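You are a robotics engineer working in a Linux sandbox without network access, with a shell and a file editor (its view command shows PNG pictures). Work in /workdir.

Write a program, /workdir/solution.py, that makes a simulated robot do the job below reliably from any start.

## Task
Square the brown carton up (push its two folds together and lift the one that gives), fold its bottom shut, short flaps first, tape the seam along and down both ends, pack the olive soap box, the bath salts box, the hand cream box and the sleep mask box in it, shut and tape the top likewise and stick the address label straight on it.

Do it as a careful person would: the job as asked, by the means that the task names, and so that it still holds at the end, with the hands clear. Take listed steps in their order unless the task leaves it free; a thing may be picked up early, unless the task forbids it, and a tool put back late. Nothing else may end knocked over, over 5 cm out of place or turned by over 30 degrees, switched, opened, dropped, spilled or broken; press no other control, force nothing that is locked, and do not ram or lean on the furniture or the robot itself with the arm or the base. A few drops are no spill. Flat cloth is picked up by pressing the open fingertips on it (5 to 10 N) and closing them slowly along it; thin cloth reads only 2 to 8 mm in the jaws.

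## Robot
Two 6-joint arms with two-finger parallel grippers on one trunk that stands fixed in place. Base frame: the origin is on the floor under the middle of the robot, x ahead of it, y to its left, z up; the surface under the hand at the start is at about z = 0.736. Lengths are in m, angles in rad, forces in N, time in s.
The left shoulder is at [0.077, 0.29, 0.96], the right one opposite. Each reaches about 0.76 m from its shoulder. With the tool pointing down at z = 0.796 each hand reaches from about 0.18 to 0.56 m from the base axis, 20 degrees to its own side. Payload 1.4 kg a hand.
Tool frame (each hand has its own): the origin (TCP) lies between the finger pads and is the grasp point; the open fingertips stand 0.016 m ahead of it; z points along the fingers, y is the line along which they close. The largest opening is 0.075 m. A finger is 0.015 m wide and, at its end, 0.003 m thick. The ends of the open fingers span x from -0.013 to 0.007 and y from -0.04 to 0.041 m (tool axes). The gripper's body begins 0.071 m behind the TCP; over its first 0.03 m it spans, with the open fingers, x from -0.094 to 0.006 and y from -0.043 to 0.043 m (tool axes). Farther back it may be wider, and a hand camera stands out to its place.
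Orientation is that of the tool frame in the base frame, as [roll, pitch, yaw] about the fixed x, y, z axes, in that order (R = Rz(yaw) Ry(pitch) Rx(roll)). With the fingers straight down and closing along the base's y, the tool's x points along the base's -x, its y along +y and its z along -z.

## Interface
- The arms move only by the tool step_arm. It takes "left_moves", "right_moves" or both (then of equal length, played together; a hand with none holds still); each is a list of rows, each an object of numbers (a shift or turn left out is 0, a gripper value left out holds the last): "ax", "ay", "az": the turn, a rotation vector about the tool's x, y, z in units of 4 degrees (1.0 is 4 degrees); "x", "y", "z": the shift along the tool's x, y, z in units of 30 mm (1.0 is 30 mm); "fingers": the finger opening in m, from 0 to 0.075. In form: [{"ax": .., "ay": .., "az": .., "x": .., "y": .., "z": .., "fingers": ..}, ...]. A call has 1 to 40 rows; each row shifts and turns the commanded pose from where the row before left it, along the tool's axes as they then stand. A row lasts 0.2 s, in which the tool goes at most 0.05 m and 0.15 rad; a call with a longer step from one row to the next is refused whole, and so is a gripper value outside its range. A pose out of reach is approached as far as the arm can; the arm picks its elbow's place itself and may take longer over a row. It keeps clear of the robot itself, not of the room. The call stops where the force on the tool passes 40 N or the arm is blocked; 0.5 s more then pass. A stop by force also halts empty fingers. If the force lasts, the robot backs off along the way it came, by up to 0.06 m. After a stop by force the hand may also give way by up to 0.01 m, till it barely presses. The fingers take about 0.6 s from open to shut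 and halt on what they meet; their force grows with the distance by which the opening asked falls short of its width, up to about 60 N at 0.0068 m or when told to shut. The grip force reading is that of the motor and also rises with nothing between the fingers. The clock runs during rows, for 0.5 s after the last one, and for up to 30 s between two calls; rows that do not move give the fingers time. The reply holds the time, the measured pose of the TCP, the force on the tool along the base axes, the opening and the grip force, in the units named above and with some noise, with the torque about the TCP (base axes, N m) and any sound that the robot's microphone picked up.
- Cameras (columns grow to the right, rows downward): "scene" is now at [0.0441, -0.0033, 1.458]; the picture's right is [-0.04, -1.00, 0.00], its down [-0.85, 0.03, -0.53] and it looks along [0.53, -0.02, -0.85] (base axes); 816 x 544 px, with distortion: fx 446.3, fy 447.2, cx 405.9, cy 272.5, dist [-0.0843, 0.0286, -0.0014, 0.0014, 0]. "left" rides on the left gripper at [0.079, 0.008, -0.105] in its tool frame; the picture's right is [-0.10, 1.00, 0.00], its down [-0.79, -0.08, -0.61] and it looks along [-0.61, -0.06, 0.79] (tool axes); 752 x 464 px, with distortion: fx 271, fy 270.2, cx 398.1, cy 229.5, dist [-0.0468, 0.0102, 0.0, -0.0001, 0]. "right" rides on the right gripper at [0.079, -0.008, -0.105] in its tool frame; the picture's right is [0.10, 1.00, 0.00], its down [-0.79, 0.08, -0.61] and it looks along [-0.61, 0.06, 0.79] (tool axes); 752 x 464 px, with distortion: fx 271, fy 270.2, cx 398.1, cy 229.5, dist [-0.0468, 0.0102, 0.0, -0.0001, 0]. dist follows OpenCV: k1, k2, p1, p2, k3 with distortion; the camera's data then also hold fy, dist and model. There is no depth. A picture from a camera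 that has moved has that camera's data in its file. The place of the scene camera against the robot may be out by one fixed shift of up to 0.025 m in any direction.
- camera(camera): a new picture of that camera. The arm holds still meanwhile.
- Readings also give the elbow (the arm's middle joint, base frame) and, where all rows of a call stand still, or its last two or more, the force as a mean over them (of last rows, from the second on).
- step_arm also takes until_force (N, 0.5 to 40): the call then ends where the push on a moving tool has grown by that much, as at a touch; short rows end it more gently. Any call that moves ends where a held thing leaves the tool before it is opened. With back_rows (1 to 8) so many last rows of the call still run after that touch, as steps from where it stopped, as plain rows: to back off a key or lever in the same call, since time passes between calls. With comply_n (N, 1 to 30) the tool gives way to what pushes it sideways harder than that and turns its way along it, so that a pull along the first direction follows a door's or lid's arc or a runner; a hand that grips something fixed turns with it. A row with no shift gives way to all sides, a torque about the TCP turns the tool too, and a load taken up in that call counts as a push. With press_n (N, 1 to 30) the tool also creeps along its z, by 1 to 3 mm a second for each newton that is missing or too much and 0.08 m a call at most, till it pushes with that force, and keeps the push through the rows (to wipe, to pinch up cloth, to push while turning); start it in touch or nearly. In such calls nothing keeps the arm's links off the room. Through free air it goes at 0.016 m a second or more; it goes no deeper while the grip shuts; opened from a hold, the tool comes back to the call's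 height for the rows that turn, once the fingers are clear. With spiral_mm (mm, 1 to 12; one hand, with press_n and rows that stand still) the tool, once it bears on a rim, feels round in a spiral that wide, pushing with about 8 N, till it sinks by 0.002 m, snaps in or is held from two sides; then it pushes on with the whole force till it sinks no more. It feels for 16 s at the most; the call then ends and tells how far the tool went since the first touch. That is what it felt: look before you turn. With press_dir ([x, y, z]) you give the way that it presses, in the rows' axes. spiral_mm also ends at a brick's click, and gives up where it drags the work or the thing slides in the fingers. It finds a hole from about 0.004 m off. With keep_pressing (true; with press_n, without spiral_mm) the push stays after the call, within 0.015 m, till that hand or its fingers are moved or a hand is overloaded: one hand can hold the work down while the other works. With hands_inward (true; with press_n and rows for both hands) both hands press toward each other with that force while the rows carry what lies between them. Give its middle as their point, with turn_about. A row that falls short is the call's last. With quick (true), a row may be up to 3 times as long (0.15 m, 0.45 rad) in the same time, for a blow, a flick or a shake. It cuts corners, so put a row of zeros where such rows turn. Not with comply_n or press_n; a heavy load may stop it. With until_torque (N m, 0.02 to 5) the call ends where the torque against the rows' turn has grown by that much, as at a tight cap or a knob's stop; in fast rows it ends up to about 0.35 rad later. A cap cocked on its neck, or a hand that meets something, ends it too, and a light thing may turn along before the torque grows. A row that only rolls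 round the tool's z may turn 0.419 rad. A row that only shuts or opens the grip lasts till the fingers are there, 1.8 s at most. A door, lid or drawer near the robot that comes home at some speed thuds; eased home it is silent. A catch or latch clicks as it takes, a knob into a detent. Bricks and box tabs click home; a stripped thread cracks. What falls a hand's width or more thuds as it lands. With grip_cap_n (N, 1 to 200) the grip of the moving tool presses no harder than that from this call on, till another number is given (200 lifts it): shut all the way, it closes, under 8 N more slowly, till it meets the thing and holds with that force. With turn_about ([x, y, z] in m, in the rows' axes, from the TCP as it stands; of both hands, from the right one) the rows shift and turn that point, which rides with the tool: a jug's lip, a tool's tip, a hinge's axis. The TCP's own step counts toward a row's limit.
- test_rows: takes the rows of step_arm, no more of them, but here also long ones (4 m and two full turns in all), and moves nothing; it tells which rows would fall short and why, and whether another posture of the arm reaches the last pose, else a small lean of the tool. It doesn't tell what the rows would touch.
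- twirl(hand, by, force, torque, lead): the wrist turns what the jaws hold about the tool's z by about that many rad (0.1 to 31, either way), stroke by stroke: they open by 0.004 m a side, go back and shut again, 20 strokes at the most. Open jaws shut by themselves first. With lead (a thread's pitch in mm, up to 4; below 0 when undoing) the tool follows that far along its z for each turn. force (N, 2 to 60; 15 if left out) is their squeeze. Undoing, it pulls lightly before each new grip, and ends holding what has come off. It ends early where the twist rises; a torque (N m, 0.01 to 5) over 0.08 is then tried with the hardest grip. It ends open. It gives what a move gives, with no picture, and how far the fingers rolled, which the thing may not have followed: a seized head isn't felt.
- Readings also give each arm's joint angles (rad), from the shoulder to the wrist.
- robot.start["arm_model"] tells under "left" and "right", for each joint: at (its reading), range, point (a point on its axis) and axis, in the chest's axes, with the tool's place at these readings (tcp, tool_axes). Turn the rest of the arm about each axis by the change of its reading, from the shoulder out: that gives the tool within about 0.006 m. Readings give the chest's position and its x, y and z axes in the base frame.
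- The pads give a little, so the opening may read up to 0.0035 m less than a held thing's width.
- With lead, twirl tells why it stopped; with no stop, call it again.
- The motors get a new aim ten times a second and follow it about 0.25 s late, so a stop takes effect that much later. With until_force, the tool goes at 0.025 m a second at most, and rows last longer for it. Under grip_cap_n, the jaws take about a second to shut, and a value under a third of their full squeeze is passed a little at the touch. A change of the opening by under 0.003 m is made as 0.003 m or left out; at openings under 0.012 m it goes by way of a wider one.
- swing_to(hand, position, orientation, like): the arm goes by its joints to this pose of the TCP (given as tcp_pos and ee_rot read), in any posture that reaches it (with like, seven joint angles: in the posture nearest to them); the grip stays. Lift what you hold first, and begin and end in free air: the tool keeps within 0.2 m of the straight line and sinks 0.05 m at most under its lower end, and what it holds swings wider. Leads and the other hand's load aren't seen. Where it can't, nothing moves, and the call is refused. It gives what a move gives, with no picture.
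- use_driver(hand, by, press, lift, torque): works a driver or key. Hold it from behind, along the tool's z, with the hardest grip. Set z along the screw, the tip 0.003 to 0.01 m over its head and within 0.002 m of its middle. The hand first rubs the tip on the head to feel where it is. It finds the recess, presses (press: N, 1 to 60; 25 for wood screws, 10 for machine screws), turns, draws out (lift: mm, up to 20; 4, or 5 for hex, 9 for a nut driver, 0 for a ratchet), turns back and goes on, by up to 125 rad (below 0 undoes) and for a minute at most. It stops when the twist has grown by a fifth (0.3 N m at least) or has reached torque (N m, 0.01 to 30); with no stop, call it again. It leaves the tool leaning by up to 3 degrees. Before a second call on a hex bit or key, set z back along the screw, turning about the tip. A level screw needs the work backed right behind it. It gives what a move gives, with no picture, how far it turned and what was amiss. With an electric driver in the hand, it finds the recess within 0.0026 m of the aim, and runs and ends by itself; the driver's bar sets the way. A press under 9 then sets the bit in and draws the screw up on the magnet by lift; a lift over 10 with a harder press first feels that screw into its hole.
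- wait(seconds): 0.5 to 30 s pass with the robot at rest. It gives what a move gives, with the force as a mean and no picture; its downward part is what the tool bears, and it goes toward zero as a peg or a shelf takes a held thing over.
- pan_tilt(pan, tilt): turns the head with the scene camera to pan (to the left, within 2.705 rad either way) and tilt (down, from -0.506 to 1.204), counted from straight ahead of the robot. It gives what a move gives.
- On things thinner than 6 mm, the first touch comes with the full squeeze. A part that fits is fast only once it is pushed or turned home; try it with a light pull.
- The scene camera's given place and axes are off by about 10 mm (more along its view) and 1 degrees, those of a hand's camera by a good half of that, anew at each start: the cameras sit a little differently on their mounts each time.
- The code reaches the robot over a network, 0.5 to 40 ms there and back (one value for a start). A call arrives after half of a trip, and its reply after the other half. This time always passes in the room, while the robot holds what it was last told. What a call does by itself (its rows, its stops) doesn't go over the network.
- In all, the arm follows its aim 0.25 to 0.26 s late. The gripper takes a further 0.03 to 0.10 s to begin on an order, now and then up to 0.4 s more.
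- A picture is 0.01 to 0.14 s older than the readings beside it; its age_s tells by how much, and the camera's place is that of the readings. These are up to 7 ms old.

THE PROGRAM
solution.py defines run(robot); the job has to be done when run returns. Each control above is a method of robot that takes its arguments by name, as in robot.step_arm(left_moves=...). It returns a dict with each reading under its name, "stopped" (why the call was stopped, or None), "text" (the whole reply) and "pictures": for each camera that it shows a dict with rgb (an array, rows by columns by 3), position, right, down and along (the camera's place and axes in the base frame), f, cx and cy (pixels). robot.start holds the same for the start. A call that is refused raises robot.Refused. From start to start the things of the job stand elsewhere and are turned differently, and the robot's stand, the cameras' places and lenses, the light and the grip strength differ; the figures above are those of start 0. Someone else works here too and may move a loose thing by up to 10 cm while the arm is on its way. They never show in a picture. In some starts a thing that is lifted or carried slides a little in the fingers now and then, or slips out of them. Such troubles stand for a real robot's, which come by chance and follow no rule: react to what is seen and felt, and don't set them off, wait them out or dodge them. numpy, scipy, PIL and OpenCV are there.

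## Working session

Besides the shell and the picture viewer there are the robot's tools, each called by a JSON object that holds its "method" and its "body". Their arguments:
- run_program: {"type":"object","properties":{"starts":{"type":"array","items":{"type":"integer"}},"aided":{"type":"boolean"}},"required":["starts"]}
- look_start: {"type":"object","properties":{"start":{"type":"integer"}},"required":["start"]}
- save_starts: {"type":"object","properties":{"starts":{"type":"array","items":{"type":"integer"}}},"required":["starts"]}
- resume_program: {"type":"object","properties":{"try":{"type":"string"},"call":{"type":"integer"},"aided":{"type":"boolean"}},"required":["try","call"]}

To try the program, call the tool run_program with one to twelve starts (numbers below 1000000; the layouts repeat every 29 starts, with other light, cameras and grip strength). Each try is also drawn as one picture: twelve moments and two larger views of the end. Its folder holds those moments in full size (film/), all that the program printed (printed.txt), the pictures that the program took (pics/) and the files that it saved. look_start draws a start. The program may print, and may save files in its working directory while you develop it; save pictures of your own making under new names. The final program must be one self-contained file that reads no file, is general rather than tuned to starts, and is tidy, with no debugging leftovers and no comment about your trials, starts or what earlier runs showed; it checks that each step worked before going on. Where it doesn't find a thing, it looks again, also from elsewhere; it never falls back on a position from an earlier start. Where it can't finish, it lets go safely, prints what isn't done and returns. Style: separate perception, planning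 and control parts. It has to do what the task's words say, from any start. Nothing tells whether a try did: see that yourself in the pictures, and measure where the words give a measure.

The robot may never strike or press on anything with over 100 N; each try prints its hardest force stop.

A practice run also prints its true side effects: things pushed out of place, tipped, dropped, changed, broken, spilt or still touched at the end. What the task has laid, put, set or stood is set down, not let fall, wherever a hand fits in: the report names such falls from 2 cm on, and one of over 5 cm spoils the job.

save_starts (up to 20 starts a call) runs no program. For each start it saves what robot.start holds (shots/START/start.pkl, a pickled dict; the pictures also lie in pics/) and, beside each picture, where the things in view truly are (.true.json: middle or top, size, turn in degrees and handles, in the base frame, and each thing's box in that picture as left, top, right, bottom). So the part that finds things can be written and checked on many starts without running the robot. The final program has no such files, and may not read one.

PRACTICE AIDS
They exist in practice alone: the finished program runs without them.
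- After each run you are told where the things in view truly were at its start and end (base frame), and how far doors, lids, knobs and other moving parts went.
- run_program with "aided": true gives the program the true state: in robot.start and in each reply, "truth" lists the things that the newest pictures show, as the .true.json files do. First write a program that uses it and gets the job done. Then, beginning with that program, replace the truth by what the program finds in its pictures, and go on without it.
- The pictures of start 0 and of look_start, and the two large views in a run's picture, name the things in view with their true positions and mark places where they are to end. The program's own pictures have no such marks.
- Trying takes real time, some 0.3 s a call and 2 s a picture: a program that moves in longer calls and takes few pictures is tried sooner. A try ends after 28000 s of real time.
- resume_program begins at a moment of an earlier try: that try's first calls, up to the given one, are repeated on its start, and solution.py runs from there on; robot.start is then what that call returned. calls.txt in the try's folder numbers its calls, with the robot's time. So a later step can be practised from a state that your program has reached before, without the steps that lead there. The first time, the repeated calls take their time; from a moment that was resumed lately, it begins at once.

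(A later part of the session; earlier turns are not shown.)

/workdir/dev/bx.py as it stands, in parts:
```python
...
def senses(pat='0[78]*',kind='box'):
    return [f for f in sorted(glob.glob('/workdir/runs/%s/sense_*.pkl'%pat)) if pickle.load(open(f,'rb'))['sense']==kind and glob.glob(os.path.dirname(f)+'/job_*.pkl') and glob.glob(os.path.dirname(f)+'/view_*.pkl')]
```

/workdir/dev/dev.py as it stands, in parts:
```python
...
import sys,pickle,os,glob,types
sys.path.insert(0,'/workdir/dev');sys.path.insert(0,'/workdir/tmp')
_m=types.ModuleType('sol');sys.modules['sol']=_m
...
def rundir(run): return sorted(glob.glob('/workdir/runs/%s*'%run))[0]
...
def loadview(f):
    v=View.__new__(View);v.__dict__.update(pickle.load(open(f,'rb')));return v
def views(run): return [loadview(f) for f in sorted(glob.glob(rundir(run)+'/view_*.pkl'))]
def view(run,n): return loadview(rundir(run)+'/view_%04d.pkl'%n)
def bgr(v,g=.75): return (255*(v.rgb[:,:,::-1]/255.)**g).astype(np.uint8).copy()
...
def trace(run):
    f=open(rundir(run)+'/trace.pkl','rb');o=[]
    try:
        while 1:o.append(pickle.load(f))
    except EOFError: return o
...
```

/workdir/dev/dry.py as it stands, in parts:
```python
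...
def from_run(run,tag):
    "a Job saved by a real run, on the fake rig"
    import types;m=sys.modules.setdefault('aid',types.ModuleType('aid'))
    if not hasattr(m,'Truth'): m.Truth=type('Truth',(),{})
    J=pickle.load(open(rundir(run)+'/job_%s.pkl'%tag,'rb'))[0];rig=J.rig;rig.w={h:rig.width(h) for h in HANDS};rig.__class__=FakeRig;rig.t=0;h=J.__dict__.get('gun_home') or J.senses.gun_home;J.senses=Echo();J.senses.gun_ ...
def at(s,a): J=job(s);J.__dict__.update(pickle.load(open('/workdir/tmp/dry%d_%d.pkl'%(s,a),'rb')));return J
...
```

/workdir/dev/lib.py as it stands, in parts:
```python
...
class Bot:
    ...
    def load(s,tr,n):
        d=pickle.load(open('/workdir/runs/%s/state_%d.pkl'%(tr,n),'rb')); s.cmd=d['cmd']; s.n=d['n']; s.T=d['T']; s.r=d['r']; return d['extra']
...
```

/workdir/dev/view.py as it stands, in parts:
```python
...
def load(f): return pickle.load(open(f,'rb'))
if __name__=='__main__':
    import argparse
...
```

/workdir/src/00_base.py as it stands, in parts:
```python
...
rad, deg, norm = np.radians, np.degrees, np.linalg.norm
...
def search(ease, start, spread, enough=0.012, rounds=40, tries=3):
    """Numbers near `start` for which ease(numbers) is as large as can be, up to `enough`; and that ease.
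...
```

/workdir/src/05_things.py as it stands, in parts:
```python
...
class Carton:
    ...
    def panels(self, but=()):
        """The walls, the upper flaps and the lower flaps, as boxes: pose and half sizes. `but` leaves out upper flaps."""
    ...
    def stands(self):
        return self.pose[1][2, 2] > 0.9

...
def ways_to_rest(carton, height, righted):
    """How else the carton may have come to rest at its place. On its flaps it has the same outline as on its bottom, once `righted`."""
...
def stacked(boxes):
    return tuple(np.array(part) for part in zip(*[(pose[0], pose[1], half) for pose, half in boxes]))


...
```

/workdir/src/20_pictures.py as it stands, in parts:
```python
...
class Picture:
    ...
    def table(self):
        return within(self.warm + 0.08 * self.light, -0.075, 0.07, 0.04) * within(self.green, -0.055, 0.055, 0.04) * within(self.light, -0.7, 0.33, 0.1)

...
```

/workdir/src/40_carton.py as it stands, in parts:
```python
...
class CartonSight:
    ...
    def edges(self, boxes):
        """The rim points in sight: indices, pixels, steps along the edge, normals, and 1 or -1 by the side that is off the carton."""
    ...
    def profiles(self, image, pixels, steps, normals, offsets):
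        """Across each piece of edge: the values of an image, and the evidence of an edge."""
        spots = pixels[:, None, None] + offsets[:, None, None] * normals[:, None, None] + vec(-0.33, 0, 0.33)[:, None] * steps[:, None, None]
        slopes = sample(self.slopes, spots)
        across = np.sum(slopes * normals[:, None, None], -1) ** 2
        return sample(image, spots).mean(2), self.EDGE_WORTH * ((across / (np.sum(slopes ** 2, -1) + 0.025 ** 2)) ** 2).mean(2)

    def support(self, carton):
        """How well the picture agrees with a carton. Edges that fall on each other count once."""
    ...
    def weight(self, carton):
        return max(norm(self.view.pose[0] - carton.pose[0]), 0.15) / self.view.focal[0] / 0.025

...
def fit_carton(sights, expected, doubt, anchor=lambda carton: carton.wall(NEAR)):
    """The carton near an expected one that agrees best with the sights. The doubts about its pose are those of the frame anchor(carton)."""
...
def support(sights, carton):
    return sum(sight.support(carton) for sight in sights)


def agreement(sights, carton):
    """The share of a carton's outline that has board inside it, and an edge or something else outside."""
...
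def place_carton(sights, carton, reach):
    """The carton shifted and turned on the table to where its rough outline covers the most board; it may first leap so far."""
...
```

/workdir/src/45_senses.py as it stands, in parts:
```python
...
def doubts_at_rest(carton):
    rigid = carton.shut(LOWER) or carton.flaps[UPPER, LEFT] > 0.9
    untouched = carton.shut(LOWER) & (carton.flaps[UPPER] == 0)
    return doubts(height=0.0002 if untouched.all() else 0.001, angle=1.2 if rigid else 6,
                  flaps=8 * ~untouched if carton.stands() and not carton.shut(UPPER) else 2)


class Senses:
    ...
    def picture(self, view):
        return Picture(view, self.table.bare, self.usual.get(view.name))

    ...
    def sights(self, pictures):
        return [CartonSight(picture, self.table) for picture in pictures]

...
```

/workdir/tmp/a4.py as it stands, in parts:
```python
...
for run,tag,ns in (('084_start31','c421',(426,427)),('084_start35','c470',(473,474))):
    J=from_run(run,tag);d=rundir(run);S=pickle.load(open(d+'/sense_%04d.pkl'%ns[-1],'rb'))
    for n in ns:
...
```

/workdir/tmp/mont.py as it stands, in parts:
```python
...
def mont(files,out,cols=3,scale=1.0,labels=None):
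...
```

```bash
cd /workdir; cat src/40_carton.py; sed -n 15,50p src/45_senses.py; tail -26 runs/132_start332/trace.txt | cut -c1-190
```

```text
# ======================================================================================
# Perception: the carton, by its outline and its edges
# ======================================================================================

RIM = np.array([(x, 0.0, z) for z in (-1, 1) for x in np.linspace(-0.88, 0.88, 8)]
               + [(x, 0.0, z) for x in (-1, 1) for z in np.linspace(-0.75, 0.75, 4)])
RIM_STEP = np.where(np.abs(RIM[:, :1]) < 1, 0.25 * X, 0.5 * UP)
RIM_USED = ((RIM[:, 2] > -1) | (np.arange(12)[:, None] < 4)).ravel()       # a crease counts once


def rim_points(boxes, rim=RIM):
    middles, axes, halves = boxes
    return (middles[:, None] + (rim * halves[:, None]) @ axes.transpose(0, 2, 1)).reshape(-1, 3)[RIM_USED]


def depths(view, boxes, pixels):
    """The depth at which the rays through some pixels first meet one of the boxes; infinite if they miss."""
    middles, axes, halves = boxes
    eyes, slopes = (view.pose[0] - middles)[:, None] @ axes, 1 / (view.rays(pixels) @ axes + 1e-12)
    middle, half = -eyes * slopes, halves[:, None] * np.abs(slopes)
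    entry, leave = (middle - half).max(2), (middle + half).min(2)
    return np.where((entry < leave) & (leave > 0), entry, np.inf).min(0)


class CartonSight:
    """What one picture says about the carton: where board shows, and where edges do. Off the table, brown says little."""

    EDGE_WORTH = 3.0      # an edge counts as much as so many pixels of outline

    def __init__(self, picture, table):
        self.view, self.open = picture.view, picture.open
        self.misaim = 0.3 if picture.view.name == "scene" else 1.8      # by how many pixels the whole picture may be off
        self.board = (2 * picture.board() - 1) * (1 - picture.red()) * picture.open
        rays = coarse_rays(self.view)
        backed_by_table = table.inset(self.view.pose[0] + rays * (table.height - self.view.pose[0][2]) / np.minimum(rays[..., 2:], -1e-6)) > 0
        self.evidence = np.minimum(self.board, 0.15 + 0.85 * cv2.resize(np.float32(backed_by_table), self.open.shape[::-1]))
        self.slopes = np.dstack([cv2.Sobel(picture.light, -1, *order) * picture.open / 8 for order in ((1, 0), (0, 1))])

    def edges(self, boxes):
        """The rim points in sight: indices, pixels, steps along the edge, normals, and 1 or -1 by the side that is off the carton."""
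        view, points = self.view, rim_points(boxes)
        pixels, depth = view.project(points), local(view.pose, points)[:, 2]
        shown = np.flatnonzero((depth > 0.05) & (sample(self.open, pixels) > 0.5) & (depths(view, boxes, pixels) > depth - 0.008))
        pixels, scale = pixels[shown], view.focal[0] / depth[shown, None]
        steps, faces = (view.project(rim_points(boxes, RIM + by)[shown]) - pixels for by in (RIM_STEP, Y))
        normals = steps[:, ::-1] * (1, -1) / norm(steps, axis=1, keepdims=True)
        off = [np.all([np.isinf(depths(view, boxes, pixels + side * by * scale * normals)) for by in (0.004, 0.014)], 0) for side in (1, -1)]
        outward = off[0] * 1.0 - off[1]
        return shown, pixels + (outward * np.abs(np.sum(faces * normals, 1)))[:, None] * normals, steps, normals, outward

    def profiles(self, image, pixels, steps, normals, offsets):
        """Across each piece of edge: the values of an image, and the evidence of an edge."""
        spots = pixels[:, None, None] + offsets[:, None, None] * normals[:, None, None] + vec(-0.33, 0, 0.33)[:, None] * steps[:, None, None]
        slopes = sample(self.slopes, spots)
        across = np.sum(slopes * normals[:, None, None], -1) ** 2
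        return sample(image, spots).mean(2), self.EDGE_WORTH * ((across / (np.sum(slopes ** 2, -1) + 0.025 ** 2)) ** 2).mean(2)

    def support(self, carton):
        """How well the picture agrees with a carton. Edges that fall on each other count once."""
        _, pixels, steps, normals, _ = self.edges(stacked(carton.panels()))
        edge = self.profiles(self.evidence, pixels, steps, normals, np.arange(-2.0, 2.1))[1].max(1) - 0.3 * self.EDGE_WORTH
        lengths, offsets = norm(steps, axis=1), pixels - pixels[:, None]
        overlaps = np.clip((lengths + lengths[:, None]) / 2 - norm(offsets, axis=2), 0, np.minimum(lengths, lengths[:, None]))
        lengths *= lengths / np.sum(overlaps * (np.abs(np.sum(offsets * normals[:, None], 2)) < 4) * (normals @ normals.T) ** 4, 1)
        return (covered(self.view, self.evidence, list(map(corners, carton.panels()))) + 3 * edge @ lengths) * self.weight(carton)

    def weight(self, carton):
        return max(norm(self.view.pose[0] - carton.pose[0]), 0.15) / self.view.focal[0] / 0.025

    def linearised(self, carton, varied, reach):
        """How each rim point in sight moves across its edge with the carton and with the camera's aim, and its scores up to `reach` either way."""
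        shown, pixels, steps, normals, outward = self.edges(stacked(carton.panels()))
        places = np.array([self.view.project(rim_points(stacked(one.panels()))[shown]) for one in [carton] + varied])
        board, edge = self.profiles(self.evidence, pixels, steps, normals, np.arange(-reach, reach + 1.0))
        scores = outward[:, None] * (np.cumsum(board, 1) - board / 2) + ndimage.gaussian_filter1d(edge, 0.7 + reach / 30, 1)
        return (100 * np.sum((places[1:] - places[0]) * normals, 2).T, normals * self.misaim,
                scores * norm(steps, axis=1, keepdims=True) * self.weight(carton))


def doubts(across=0.015, height=0.001, tilt=0.7, yaw=5.0, angle=3.0, flaps=8.0):
    """How far a carton may be from what is expected of it; the angles are given in degrees."""
    return np.r_[across, across, height, rad([tilt, tilt, yaw, angle]), rad(flaps) * np.ones(4)]


def fit_carton(sights, expected, doubt, anchor=lambda carton: carton.wall(NEAR)):
    """The carton near an expected one that agrees best with the sights. The doubts about its pose are those of the frame anchor(carton)."""
    rng, (point, axes) = np.random.default_rng(0), anchor(expected)
    z, misaims = np.zeros(len(doubt)), np.zeros(2 * len(sights))

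    def varied(z):
        x = z * doubt
        carton = Carton(expected.pose, expected.angle + x[6], expected.flaps + np.outer((1, 0), x[7:]))
        return carton.moved(anchor(carton), (point + x[:3], turn(x[3:6]) @ axes))

    for spread, reach in ((1.3, 45), (0.7, 25), (0.3, 12), (0.12, 6)):
        carton, neighbours = varied(z), [varied(z + 0.01 * step) for step in np.eye(len(z))]
        motions, slips, scores = zip(*(sight.linearised(carton, neighbours, reach) for sight in sights))
        motions, scores, middle = np.c_[np.vstack(motions), block_diag(*slips)], np.vstack(scores), np.r_[z, misaims]
        covariance, rows = spread ** 2 * np.eye(len(middle)), np.arange(len(scores)) * (2 * reach + 1)
        for _ in range(14):
            brood = rng.multivariate_normal(middle, covariance, 240)
            part, whole = np.modf(np.clip((brood - np.r_[z, 0 * misaims]) @ motions.T + reach, 0, 2 * reach - 0.01) + rows)
            totals = np.sum(scores.take(whole.astype(int)) * (1 - part) + scores.take(whole.astype(int) + 1) * part, 1)
            steps = brood[np.argsort(2 * np.sum(brood ** 2, 1) - totals)[:30]] - middle
            middle, covariance = middle + steps.mean(0), 0.3 * covariance + 0.7 * steps.T @ steps / len(steps)
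        z, misaims = np.split(middle, [len(z)])
    return varied(z)


def support(sights, carton):
    return sum(sight.support(carton) for sight in sights)


def agreement(sights, carton):
    """The share of a carton's outline that has board inside it, and an edge or something else outside."""
    sums = np.zeros(2)
    for sight in sights:
        _, pixels, steps, normals, outward = sight.edges(stacked(carton.panels()))
        board, edge = sight.profiles(sight.board, pixels, steps, normals * outward[:, None], np.linspace(-0.26, 0.26, 7) / sight.weight(carton))
        ends = np.maximum(1 - board[:, -1], 2 * edge[:, 2:-2].max(1) / sight.EDGE_WORTH) * np.maximum(board[:, 0], 0) / 2
        weights = np.abs(outward) * norm(steps, axis=1) * sight.weight(carton)
        sums += weights @ ends, weights.sum()
    return sums[0] / (sums[1] + 1)


def scan_flaps(sights, carton):
    """The carton with each upper flap at the angle, of all at which it can rest, that the sights support best."""
    shut = carton.folded(range(4), 90)
    if carton.flaps[UPPER].min() > rad(20) and not carton.shut(UPPER):
        if carton.flaps[UPPER, list(SIDES)].mean() > rad(60) or support(sights, shut) > support(sights, carton):
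            return shut
    for wall in SIDES + ENDS:
        now = deg(carton.flaps[UPPER, wall])
        if wall in SIDES or carton.flaps[UPPER, list(SIDES)].max() < 1:
            angles = [now] + [angle for angle in (*range(-21, 60 if wall in SIDES else 85, 7), 90) if abs(angle - now) > 14]
            carton = carton.folded([wall], max(angles, key=lambda angle: support(sights, carton.folded([wall], angle)) + 15 * (angle == now)))
    return carton


def place_carton(sights, carton, reach):
    """The carton shifted and turned on the table to where its rough outline covers the most board; it may first leap so far."""
    points = local(carton.pose, np.vstack([corners(panel) for panel in carton.panels()]))
    points, weights = points[ConvexHull(points).vertices], [sight.weight(carton) ** 2 for sight in sights]

    def pose(x):
        return carton.pose[0] + (x[0], x[1], 0.0), rot_z(x[2]) @ carton.pose[1]

    def cover(x):
        return 0.003 * sum(weight * covered(sight.view, sight.evidence, [place(pose(x), points)]) for sight, weight in zip(sights, weights))

    start = max(itertools.product(*(np.linspace(-most, most, 1 + 2 * int(reach / 0.08)) for most in (reach, 1.5 * reach, 4 * reach))), key=cover)
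    return carton.at(pose(search(cover, start, (0.06, 0.06, 0.36), np.inf, 20, 1)[0]))


def find_carton(sights, guesses, doubt):
    """The carton at rest: as the first guess has it if that agrees with the sights, else as the best of them has it; or None."""
    def fitted(carton):
        for _ in range(2):
            carton = fit_carton(sights, carton, doubt(carton))
            scanned = scan_flaps(sights, carton) if carton.stands() else carton
            if np.abs(scanned.flaps - carton.flaps).max() < 0.01:
                return carton
            carton = scanned
        return fit_carton(sights, carton, doubt(carton))

    carton = fitted(guesses[0])
    for reach, enough in ((0.0, 0.75), (0.33, 0.55)):
        if agreement(sights, carton) < enough:
            carton = max([carton] + [fitted(place_carton(sights, guess, reach)) for guess in guesses], key=partial(support, sights))
    return carton if agreement(sights, carton) > 0.5 else None


def tape_shares(pictures, carton):
    """How much of the right end's strip, of the seam and of the left end's strip is taped; None for what is not in sight."""
    down, along = np.linspace(0.04, 0.015, 6), np.linspace(-0.1, 0.1, 21)
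    shares = []
    for normal, line in ((X, [(END, 0.0, z) for z in down]), (UP, [(x, 0.0, TOP) for x in along]), (-X, [(-END, 0.0, z) for z in down])):
        points = place(carton.pose, np.array(line)[:, None] + np.outer((-0.008, 0.008, -0.045, 0.045), Y))
        worths = [unit(local(carton.pose, picture.view.pose[0]) - line[0]) @ normal * sample(picture.open, picture.view.project(points)).min()
                  for picture in pictures]
        best, asides = pictures[np.argmax(worths)], vec(-0.015, 0.0, 0.015)[:, None, None, None] * carton.pose[1][:, 1]
        colours = sample(np.dstack([best.light / 0.075, best.warm / 0.12, best.green / 0.035]), best.view.project(points + asides))
        unlike = norm(colours[:, :, :2] - colours[:, :, 2:].mean(2, keepdims=True), axis=3)
        shares.append(np.mean(unlike > 1, (1, 2)).max() if max(worths) > 0.2 else None)
    return shares


def doubts_at_rest(carton):
    rigid = carton.shut(LOWER) or carton.flaps[UPPER, LEFT] > 0.9
    untouched = carton.shut(LOWER) & (carton.flaps[UPPER] == 0)
    return doubts(height=0.0002 if untouched.all() else 0.001, angle=1.2 if rigid else 6,
                  flaps=8 * ~untouched if carton.stands() and not carton.shut(UPPER) else 2)


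class Senses:
    """Takes pictures and finds in them how a thing differs from what is expected of it."""

    def __init__(self, rig):
        self.rig, self.table, self.usual, self.gun_home = rig, None, {}, None

    def picture(self, view):
        return Picture(view, self.table.bare, self.usual.get(view.name))

    def pictures(self, *cameras):
        cameras = cameras or [camera for camera in CAMERAS if camera == "scene" or not len(self.rig.load[camera].balls)]
        return [self.picture(self.rig.look(camera)) for camera in cameras]

    def sights(self, pictures):
        return [CartonSight(picture, self.table) for picture in pictures]

    def lags(self, expected):
        """Where the hands are, less where they were aimed."""
        return {hand: self.rig.lag(hand) for hand in expected}

    def carton(self, expected):
        """The carton on the table."""
        sights = self.sights(self.pictures())
        carton = fit_carton(sights, expected, doubts_at_rest(expected))
        near(carton.wall(NEAR) if agreement(sights, carton) > 0.45 else None, expected.wall(NEAR), "carton")
        return carton

#305 roll_over:582 l lag[-2 -1 0] P[7 -9 0] w0.0 r lag[-3 1 2] P[-6 9 0] w0.0 C[410 -157 863] y-56 z[-0. -0. 1.] th90 [90 90 90 90 1 0 0 0]
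#306 roll_over:585 l lag[3 -1 9] P[4 -12 0] w0.0 r lag[-1 1 1] P[-5 10 0] w0.0 C[403 -125 897] y-71 z[0.17 0.01 0.99] th90 [90 90 90 90 1 0 0 0]
#307 roll_over:585 l lag[0 0 -2] P[-1 -11 1] w0.0 r lag[-2 2 3] P[0 10 0] w0.0 C[381 -79 894] y-93 z[0.72 -0.03 0.7 ] th90 [90 90 90 90 1 0 0 0]
#308 roll_over:585 l lag[-2 -1 -4] P[0 -10 2] w0.0 r lag[-2 2 6] P[0 11 -1] w0.0 C[375 -80 853] y-93 z[0.99 -0.05 0.14] th90 [90 90 90 90 1 0 0 0]
#309 roll_over:587 l lag[-2 0 -7] P[0 -11 0] w0.0 r lag[0 2 4] P[0 10 -1] w0.0 C[374 -79 815] y-93 z[1. -0.05 0. ] th90 [90 90 90 90 1 0 0 0]
#310 roll_over:587 l lag[-1 1 -6] P[1 -1 1] w0.0 r lag[-1 0 3] P[0 0 0] w0.0 C[374 -80 815] y-93 z[1. -0.05 -0. ] th90 [90 90 90 90 1 0 0 0]
#311 roll_over:587 l lag[-1 -1 -5] P[0 0 1] w0.0 r lag[0 0 3] P[0 0 -1] w0.0 C[374 -80 815] y-93 z[1. -0.05 0. ] th90 [90 90 90 90 1 0 0 0]
#312 rest:37 l lag[-3 1 2] P[2 -1 -1] w0.0 C[374 -80 815] y-93 z[1. -0.05 0. ] th90 [90 90 90 90 1 0 0 0]
#313 rest:37 r lag[2 -1 -1] P[-3 1 1] w0.0 C[374 -80 815] y-93 z[1. -0.05 -0. ] th90 [0 90 0 0 0 0 0 0]
#316 find carton d[2 1 3] r[1 1 0] th89 up[90 90 89 90] lo[0 0 0 0] ERR d[1 1 1] r[0 0 0] th-1 up[0 0 0 0] lo[0 0 0 0] ag0.80
#317 roll_over:579 l lag[-2 3 -3] P[2 -3 -2] w0.0 C[374 -80 815] y-93 z[1. -0.05 -0. ] th90 [90 0 90 0 1 0 0 0]
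#318 roll_over:579 r lag[1 0 2] P[0 -1 1] w0.0 C[374 -80 815] y-93 z[1. -0.05 -0. ] th90 [90 0 90 0 1 0 0 0]
#319 roll_over:579 l lag[0 -1 1] P[1 -1 -1] w0.0 r lag[-2 0 -2] P[1 1 0] w0.0 C[374 -80 815] y-93 z[1. -0.05 -0. ] th90 [90 0 90 0 1 0 0 0]
#320 roll_over:579 l lag[3 0 5] P[1 -2 -1] w0.0 r lag[2 2 3] P[-1 -2 1] w0.0 C[374 -80 815] y-93 z[1. -0.05 -0. ] th90 [90 0 90 0 1 0 0 0]
#323 carton d[-1 -1 1] r[1 0 0] th90 up[91 90 90 89] lo[0 0 0 0] ERR d[0 0 2] r[1 0 0] th-0 up[0 0 -1 0] lo[-1 0 0 0] ag0.71
#324 roll_over:581 l lag[2 0 1] P[0 0 0] w0.0 r lag[0 0 2] P[1 1 1] w0.0 C[374 -81 815] y-93 z[1. -0.05 -0. ] th90 [0 0 0 0 1 0 0 0]
#325 roll_over:582 l lag[1 -2 1] P[0 -11 -1] w0.0 r lag[0 2 1] P[0 11 0] w0.0 C[374 -81 815] y-93 z[1. -0.05 -0. ] th90 [0 0 0 0 1 0 0 0]
#326 roll_over:585 l lag[-3 -3 2] P[0 -11 0] w0.0 r lag[2 -1 -1] P[0 11 1] w0.0 C[381 -130 831] y-93 z[0.91 -0.03 -0.42] th90 [0 0 0 0 1 0 0 0]
#327 roll_over:585 l lag[-3 1 -1] P[-1 -11 1] w0.0 r lag[3 2 3] P[0 10 0] w0.0 C[377 -197 836] y-95 z[0.11 -0.01 -0.99] th90 [0 0 0 0 1 0 0 0]
#328 roll_over:585 l lag[-5 -1 -3] P[0 -11 2] w0.0 r lag[5 2 1] P[0 11 0] w0.0 C[364 -197 815] y-94 z[-0.45 0.03 -0.89] th90 [0 0 0 0 1 0 0 0]
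#329 roll_over:587 l lag[-9 0 -4] P[0 -11 0] w0.0 r lag[5 2 -2] P[1 10 -1] w0.0 C[373 -197 784] y-94 z[0. -0. -1.] th90 [0 0 0 0 1 0 0 0]
#330 roll_over:587 l lag[-2 2 -3] P[1 -1 1] w0.0 r lag[3 0 -2] P[0 0 0] w0.0 C[373 -198 784] y-94 z[0. 0. -1.] th90 [0 0 0 0 1 0 0 0]
#331 roll_over:587 l lag[-1 0 0] P[0 0 1] w0.0 r lag[2 1 0] P[0 0 0] w0.0 C[373 -198 784] y-94 z[0. 0. -1.] th90 [0 0 0 0 1 0 0 0]
#332 rest:37 l lag[1 2 3] P[0 0 -1] w0.0 C[373 -198 784] y-94 z[0. 0. -1.] th90 [0 0 0 0 1 0 0 0]
#333 rest:37 r lag[1 2 -3] P[-3 0 1] w0.0 C[373 -197 784] y-94 z[0. 0. -1.] th90 [0 0 0 0 1 0 0 0]
#336 find carton d[-1 -2 -1] r[-1 0 3] th90 up[0 0 0 0] lo[90 90 90 90] ERR d[-1 1 -2] r[-1 0 0] th-0 up[0 0 -1 0] lo[0 0 0 0] ag0.53
```

```bash
cd /workdir; cat dev/v.py; ls runs/132_start332 | grep -E "job|sense_03[23]|view_03[3]" | tr '\n' ' '; grep -n "^def ways_to_rest" -A16 src/*.py; sed -n 1,75p src/20_pictures.py
```

```text
from dev import *
import argparse
ap=argparse.ArgumentParser();ap.add_argument('run',nargs='?');ap.add_argument('-s',default=':');ap.add_argument('-c',type=int,default=4);ap.add_argument('-z',type=float,default=1);ap.add_argument('--hz',type=float);ap.add_argument('--crop',default='250,60,750,440');ap.add_argument('--hcrop');ap.add_argument('-n');ap.add_argument('-k');ap.add_argument('--noflip',action='store_true')
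a=ap.parse_args()
run=a.run or sorted(os.listdir('/workdir/runs'))[-1]
fs=sorted(glob.glob(rundir(run)+'/view_*.pkl'))
if a.k: fs=[f for f in fs if any((lambda r:int(r[0])<=int(f[-8:-4])<=int(r[-1]))(k.split('-')) for k in a.k.split(','))]
V=[loadview(f) for f in fs]
if a.n: V=[v for v in V if v.name in a.n.split(',')]
V=eval('V[%s]'%a.s);ims=[]
for v in V:
    im=bgr(v);cr=a.crop if v.name=='scene' else a.hcrop;z=a.z if v.name=='scene' else (a.hz or a.z*(1 if a.hcrop else .665))
    if cr: x0,y0,x1,y1=map(int,cr.split(','));im=im[y0:y1,x0:x1]
    if v.name!='scene' and not a.noflip: im=im[::-1,::-1]
    ims.append(cv2.resize(im,None,fx=z,fy=z,interpolation=cv2.INTER_CUBIC if z>1 else cv2.INTER_AREA))
mont(ims,'/workdir/tmp/m0.png',min(a.c,len(ims)),1,[v.n for v in V])
job_1.pkl job_2.pkl job_3.pkl job_4.pkl job_c117.pkl job_c156.pkl job_c172.pkl job_c193.pkl job_c230.pkl job_c296.pkl job_c316.pkl job_c54.pkl job_c80.pkl sense_0323.pkl sense_0336.pkl view_0334.pkl view_0335.pkl view_0336.pkl src/05_things.py:97:def ways_to_rest(carton, height, righted):
src/05_things.py-98-    """How else the carton may have come to rest at its place. On its flaps it has the same outline as on its bottom, once `righted`."""
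src/05_things.py-99-    spot = carton.footing(height)
src/05_things.py-100-    standing = Carton(above(spot, LONG_HINGE + FLAP))
src/05_things.py-101-    if not (carton.shut(UPPER) or carton.shut(LOWER)):
src/05_things.py-102-        return [lying(spot, rad(angle)) for angle in (2, 26, 60)] + [Carton(standing.pose, rad(angle)) for angle in (55, 82)]
src/05_things.py-103-    standing = standing.folded(range(4), 90)
src/05_things.py-104-    return [*(standing.at(compose(spot, ((SHORT / 2 + BOARD) * UP, rot_x(roll)))) for roll in (-SQUARE, SQUARE)[:1 + righted]),
src/05_things.py-105-            standing.inverted().at(above(spot, TOP)) if righted else standing]
src/05_things.py-106-
src/05_things.py-107-
src/05_things.py-108-CORNERS = np.array(list(itertools.product((-1.0, 1.0), repeat=3)))
src/05_things.py-109-GOODS = ("olive soap box", "bath salts box", "hand cream box", "sleep mask box")
src/05_things.py-110-USUAL_HALF = dict(zip(GOODS, np.array([(75, 48, 30), (70, 45, 40), (85, 34, 30), (75, 50, 26)]) / 2000))
src/05_things.py-111-LABEL_HALF = vec(0.057, 0.038, 0.0)           # x along the label, from its free end to its feeder
src/05_things.py-112-FEEDER = (vec(0.026, 0.0, -0.0375), np.eye(3)), vec(0.059, 0.06, 0.0375)
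src/05_things.py-113-


# ======================================================================================
# Perception: colours, the table and what stands on it
# ======================================================================================

def sample(image, pixels):
    """An image's values at pixels of any shape."""
    flat = np.clip(np.reshape(pixels, (-1, 2)), -10, 1e4).astype(np.float32)
    padded = np.zeros((len(flat) // 256 * 256 + 256, 2), np.float32)
    padded[:len(flat)] = flat
    values = cv2.remap(image, padded.reshape(-1, 256, 2), None, cv2.INTER_LINEAR, borderValue=0)
    return values.reshape((-1,) + image.shape[2:])[:len(flat)].reshape(np.shape(pixels)[:-1] + image.shape[2:])


def log_colours(view, blur=0.7):
    return np.log(cv2.GaussianBlur(view.rgb.astype(np.float32), (0, 0), blur) + 6)


def shades(view, blur=0.9):
    """Brightness, warmth and greenness of each pixel, on a log scale, so that a colour cast only shifts them."""
    return log_colours(view, blur) @ np.float32([(1 / 3, 1, -0.5), (1 / 3, 0, 1), (1 / 3, -1, -0.5)])


def within(values, low, high, soft):
    """1 between two bounds and 0 outside, with slopes that wide."""
    return np.clip(np.minimum(values - low, high - values) / soft + 0.5, 0, 1).astype(np.float32)


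def coarse_rays(view):
    """The rays through every fourth pixel of a picture."""
    rows, columns = view.rgb.shape[:2]
    rays = view.rays(np.stack(np.meshgrid(np.arange(1.5, columns, 4), np.arange(1.5, rows, 4)), -1))
    return rays / norm(rays, axis=-1, keepdims=True)


def unhidden(view):
    """1 where a picture shows the room and not the arms."""
    rays = coarse_rays(view)
    mask = np.ones(rays.shape[:2], np.float32)
    for hand, (centres, radii) in view.balls.items():
        first = len(hand_balls(0)) if hand == view.name else 0
        to = centres[first:] - view.pose[0]
        mask *= (np.float32(rays) @ np.float32(to.T) < np.sqrt(np.maximum(np.sum(to ** 2, 1) - (radii[first:] + 0.006) ** 2, 0))).all(-1)
    mask = cv2.resize(mask, view.rgb.shape[1::-1], interpolation=cv2.INTER_NEAREST)
    if view.name != "scene":
        pose, width = view.hands[view.name], view.widths[view.name]
        body = [(x, y, z) for x in (-0.09, 0.004) for y in (-0.05, 0.05) for z in (-0.09, -0.066)]
        parts = [body] + [[(x, s * (width / 2 + y), z) for x, y, z in (
            (0.012, -0.005, 0.022), (0.012, 0.011, 0.022), (0.0, 0.042, -0.06), (0.0, -0.005, -0.07),
            (-0.08, -0.005, -0.07), (-0.015, -0.005, 0.016))] for s in (-1, 1)]
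        for part in parts:
            corners = np.clip(view.project(place(pose, part)), -2000, 2000).astype(np.int32)
            cv2.fillConvexPoly(mask, cv2.convexHull(corners), 0)
    mask[:3] = mask[-3:] = mask[:, :3] = mask[:, -3:] = 0
    return mask


def plan_grid(pitch, height):
    """Points of a level grid over all that the arms reach."""
    x, y = np.meshgrid(np.arange(0.1, 1.0, pitch), np.arange(-1.0, 0.7, pitch), indexing="ij")
    return np.stack([x, y, np.full_like(x, height)], -1)


def coolest_common(values):
    """Of some shades, the coolest that is common: that of the table top."""
    bins = np.arange(-1.5, 1.5, 0.02)
    counts = ndimage.gaussian_filter1d(np.histogram(values[:, 1], bins)[0].astype(float), 2)
    peaks = (counts == ndimage.maximum_filter1d(counts, 5)) & (counts > 0.25 * counts.max())
    return np.median(values[np.abs(values[:, 1] - bins[peaks.argmax()]) < 0.1], 0)


class Picture:
    """A view with its shades counted from that of the table, which shows at some of the points `bare`, much as `usual`."""
```

```bash
cd /workdir; cat > tmp/w1.py <<'E'
import sys;sys.path.insert(0,'/workdir/dev')
from feas import *
from dev import loadview,bgr,mont,rundir
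def setup(run,jobname='4'):
    d=rundir(run);J,n,T=pickle.load(open(d+'/job_%s.pkl'%jobname,'rb'))
    return d,J,n
def sense(d,J,n):
    S=pickle.load(open(d+'/sense_%04d.pkl'%n,'rb'))
    V=[loadview(d+'/view_%04d.pkl'%k) for k in range(S['views'][0],S['views'][1]+1) if os.path.exists(d+'/view_%04d.pkl'%k)]
    P=[J.senses.picture(v) for v in V];return S,V,P,J.senses.sights(P)
def draw(v,s,c):
    im=bgr(v).copy()
    _,px,steps,normals,outward=s.edges(stacked(c.panels()))
    board,edge=s.profiles(s.board,px,steps,normals*outward[:,None],np.linspace(-.26,.26,7)/s.weight(c))
    ends=np.maximum(1-board[:,-1],2*edge[:,2:-2].max(1)/3)*np.maximum(board[:,0],0)/2
    for p,o,e in zip(px,outward,ends): cv2.circle(im,tuple(map(int,p)),2,(255,255,0) if not o else (0,255,0) if e>.5 else (0,0,255),-1)
    return im
if __name__=='__main__':
    import aid
    d,J,n=setup('132_start332');S,V,P,Si=sense(d,J,n);ims=[]
    for v,s in zip(V,Si): ims.append(cv2.resize(draw(v,s,S['got']),(600,380)))
    for v,s in zip(V,Si): ims.append(cv2.resize(cv2.cvtColor(np.uint8(127+127*s.board),cv2.COLOR_GRAY2BGR),(600,380)))
    mont(ims,'/workdir/tmp/m0.png',3,1,list(range(6)))
    e=S['expected']
    print('got',agreement(Si,S['got']),support(Si,S['got']),[round(agreement([s],S['got']),2) for s in Si])
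    for g in [e]+ways_to_rest(e,J.table.height,True):
        for reach in (0,.33):
            c=place_carton(Si,g,reach);c=fit_carton(Si,c,doubts_at_rest(c));c=fit_carton(Si,c,doubts_at_rest(c));print(c.stands(),reach,round(agreement(Si,c),2),round(support(Si,c)),[round(s.support(c)) for s in Si])
E
rm -f tmp/m0.png; timeout 250 python3 tmp/w1.py 2>&1 | tail -14; sed -n 76,125p src/20_pictures.py
```

```text
got 0.5333097422246346 3898.9836693454436 [np.float64(0.8), np.float64(0.43), np.float64(0.42)]
True 0 0.55 3901 [1313, 1150, 1438]
True 0.33 0.55 3901 [1313, 1150, 1438]
False 0 0.37 3020 [1169, 845, 1006]
False 0.33 0.37 3022 [1166, 848, 1009]
False 0 0.41 2910 [1089, 834, 987]
False 0.33 0.41 2914 [1096, 838, 979]
True 0 0.55 3909 [1314, 1152, 1443]
True 0.33 0.55 3909 [1314, 1152, 1443]
    def __init__(self, view, bare, usual=None):
        self.view, self.open, pixels = view, unhidden(view), view.project(bare)
        values = sample(shades(view), pixels)[sample(self.open, pixels) > 0.99]
        values = values if usual is None else values[(np.abs(values - usual) < (0.3, 0.07, 0.04)).all(1)]
        self.base = coolest_common(values) if len(values) > 40 else np.zeros(3) if usual is None else usual

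    @lru_cache(3)
    def layers(self):
        """The three shades; they are kept for the last few pictures only, to save memory."""
        return np.moveaxis(shades(self.view) - np.float32(self.base), -1, 0).copy()

    light, warm, green = (property(lambda self, index=index: self.layers()[index]) for index in range(3))

    def table(self):
        return within(self.warm + 0.08 * self.light, -0.075, 0.07, 0.04) * within(self.green, -0.055, 0.055, 0.04) * within(self.light, -0.7, 0.33, 0.1)

    def board(self):
        return within(self.warm, 0.42, 2.0, 0.2) * within(self.green, -0.15, 0.25, 0.1)

    def white(self):
        return within(self.warm, 0.1, 0.4, 0.05) * within(self.green, -0.09, 0.09, 0.04) * within(self.light, 0.1, 3.0, 0.2)

    def dark(self):
        return within(self.warm, 0.05, 0.25, 0.04) * within(self.green, -0.09, 0.09, 0.04) * within(self.light, -3.0, -0.3, 0.15)

    def red(self):
        return within(self.warm, 0.5, 4.0, 0.2) * within(self.green, -2.0, -0.15, 0.1)

    def orange(self):
        return within(self.warm, 0.88, 4.0, 0.15) * within(self.green, -0.15, 2.0, 0.1)

    def print_of(self, name):
        """1 where the main colour of one of the goods shows."""
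        warm, green = self.warm, self.green
        margins = ((green - 0.12, green - 0.33 * warm - 0.02),
                   (-0.11 - green, 0.3 - warm, -green + 0.5 * warm - 0.05),
                   (green + 0.25 * warm + 0.2 * np.clip(self.light, 0, 0.3) - 0.335, green - 0.41 * warm + 0.27, 0.33 * warm - green),
                   (-0.1 - warm, green - 0.5 * warm + 0.03))[GOODS.index(name)]
        return within(np.min(margins, 0), 0.0, 9.0, 0.03)


class Table:
    """The table top's height and outline, and the room that is taken by whatever stands on it."""

    CELL, LEVELS = 0.01, 30

    def __init__(self, picture, height):
        self.height, self.cells = height, plan_grid(self.CELL, height)
        seen = sample(picture.table() * picture.open, picture.view.project(self.cells)) > 0.5
        labels, _ = ndimage.label(ndimage.binary_opening(seen, np.ones((3, 3))))
```

View /workdir/tmp/m0.png

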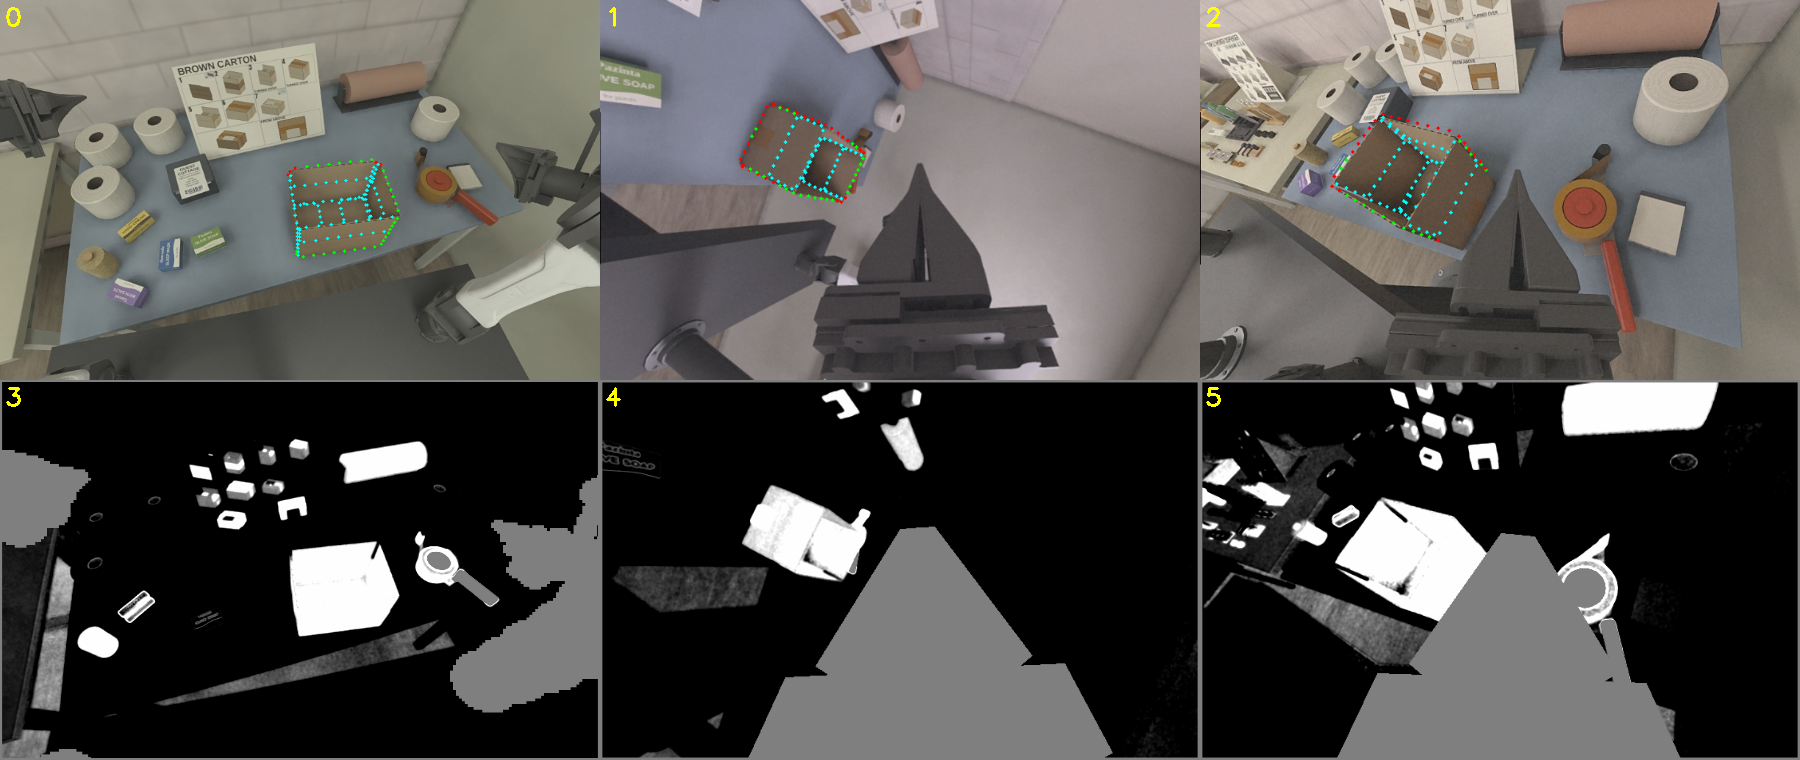

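```bash
cd /workdir; cat > tmp/w2.py <<'E'
import glob,re,numpy as np
rows=[]
for f in sorted(glob.glob('runs/1[0-3]*/trace.txt')):
    L=[l for l in open(f) if 'roll_over' in l]
    groups=[];cur=[]
    for l in L:
        m=re.search(r'P\[([^\]]*)\]',l);p=np.linalg.norm([float(x) for x in m.group(1).split()])
        z=re.search(r' z\[([^\]]*)\]',l)
        if p>7 and z and ' r lag' in l and ' l lag' in l:
            z=[float(x) for x in z.group(1).split()];cur.append(int(round(np.degrees(np.arctan2(np.sign(z[0])*np.hypot(z[0],z[1]),z[2])))+60)%360-60)
        elif cur: groups.append(cur);cur=[]
    groups=[g for g in groups if len(g)>=4]
    if groups: rows.append((f.split('/')[1],groups))
print(len(rows))
A=[(g[3],n,g) for n,G in rows for g in G if g[0]<30];B=[(g[3],n,g) for n,G in rows for g in G if g[0]>60]
for S in (A,B):
    S.sort();print(len(S),np.percentile([s[0] for s in S],[0,5,25,50,75,90,95,100]));[print('  ',s) for s in S[:3]+S[-8:]]
E
python3 tmp/w2.py; grep -n "there is no room" -B6 -A3 src/*.py | cut -c1-170; grep -n "has slipped or is caught" -B16 src/70_perform.py | cut -c1-170
```

```text
6
6 [79.   79.25 80.25 81.   81.75 85.   86.5  88.  ]
   (79, '132_start477', [0, 17, 61, 79, 90])
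   (80, '132_start448', [0, 9, 45, 80, 90])
   (81, '132_start361', [0, 9, 45, 81, 90])
   (79, '132_start477', [0, 17, 61, 79, 90])
   (80, '132_start448', [0, 9, 45, 80, 90])
   (81, '132_start361', [0, 9, 45, 81, 90])
   (81, '132_start390', [0, 10, 47, 81, 90])
   (82, '132_start332', [0, 10, 46, 82, 90])
   (88, '132_start419', [0, 10, 52, 88, 90])
6 [169.   169.   169.25 170.   174.5  191.5  199.25 207.  ]
   (169, '132_start361', [90, 99, 135, 169, 180])
   (169, '132_start477', [90, 99, 134, 169, 180])
   (170, '132_start390', [90, 100, 135, 170, 180])
   (169, '132_start361', [90, 99, 135, 169, 180])
   (169, '132_start477', [90, 99, 134, 169, 180])
   (170, '132_start390', [90, 100, 135, 170, 180])
   (170, '132_start419', [90, 99, 135, 170, 180])
   (176, '132_start448', [90, 100, 140, 176, 180])
   (207, '132_start332', [90, 115, 174, 207, 180])
src/55_rehearse.py-198-
src/55_rehearse.py-199-
src/55_rehearse.py-200-def best_plan(space, manoeuvres, attempts=1, wanted=TIGHT, hints=()):
src/55_rehearse.py-201-    """The plan for one of some manoeuvres that has room enough, else for that with the most. Hints are earlier choices."""
src/55_rehearse.py-202-    plans = [max((Plan(space, manoeuvre, chosen) for chosen in ({}, hints)), key=lambda plan: min(plan.ease(), wanted)) for manoeuvre in manoeuvres
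src/55_rehearse.py-203-    if not plans:
src/55_rehearse.py:204:        raise Unfinished("there is no room for it")
src/55_rehearse.py-205-    for attempt, plan in itertools.product(range(attempts), sorted(plans, key=lambda plan: -min(plan.ease(), -ROOMY))):
src/55_rehearse.py-206-        if (HOPELESS if attempt else -np.inf) < plan.ease() < ROOMY:
src/55_rehearse.py-207-            plan.improve(attempt)
38-        """Bring the hands through free air to poses, one after the other."""
39-        for hand, pose in poses.items():
40-            self.go(hand, pose, fingers)
41-        self.rig.settle(*poses)
42-
43-    def rest(self, *hands):
44-        for hand in hands:
45-            self.go(hand, WATCH[hand], 0.0)
46-
47-    def move(self, step, fingers=None, hold=0, steer=(), settle=(), within=0.035, **ways):
48-        """Move in straight lines, by `step` a row. Then the hands in `steer` or `settle` make up for their lag."""
49-        self.rig.move(step, fingers, hold, **ways)
50-        for hand in ways:
51-            if self.rig.width(hand) < self.rig.load[hand].least:
52-                raise Unfinished("the %s hand has lost its hold" % hand)
53-            if norm(self.rig.lag(hand)) > within:
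54:                raise Unfinished("the %s hand has slipped or is caught" % hand)
```

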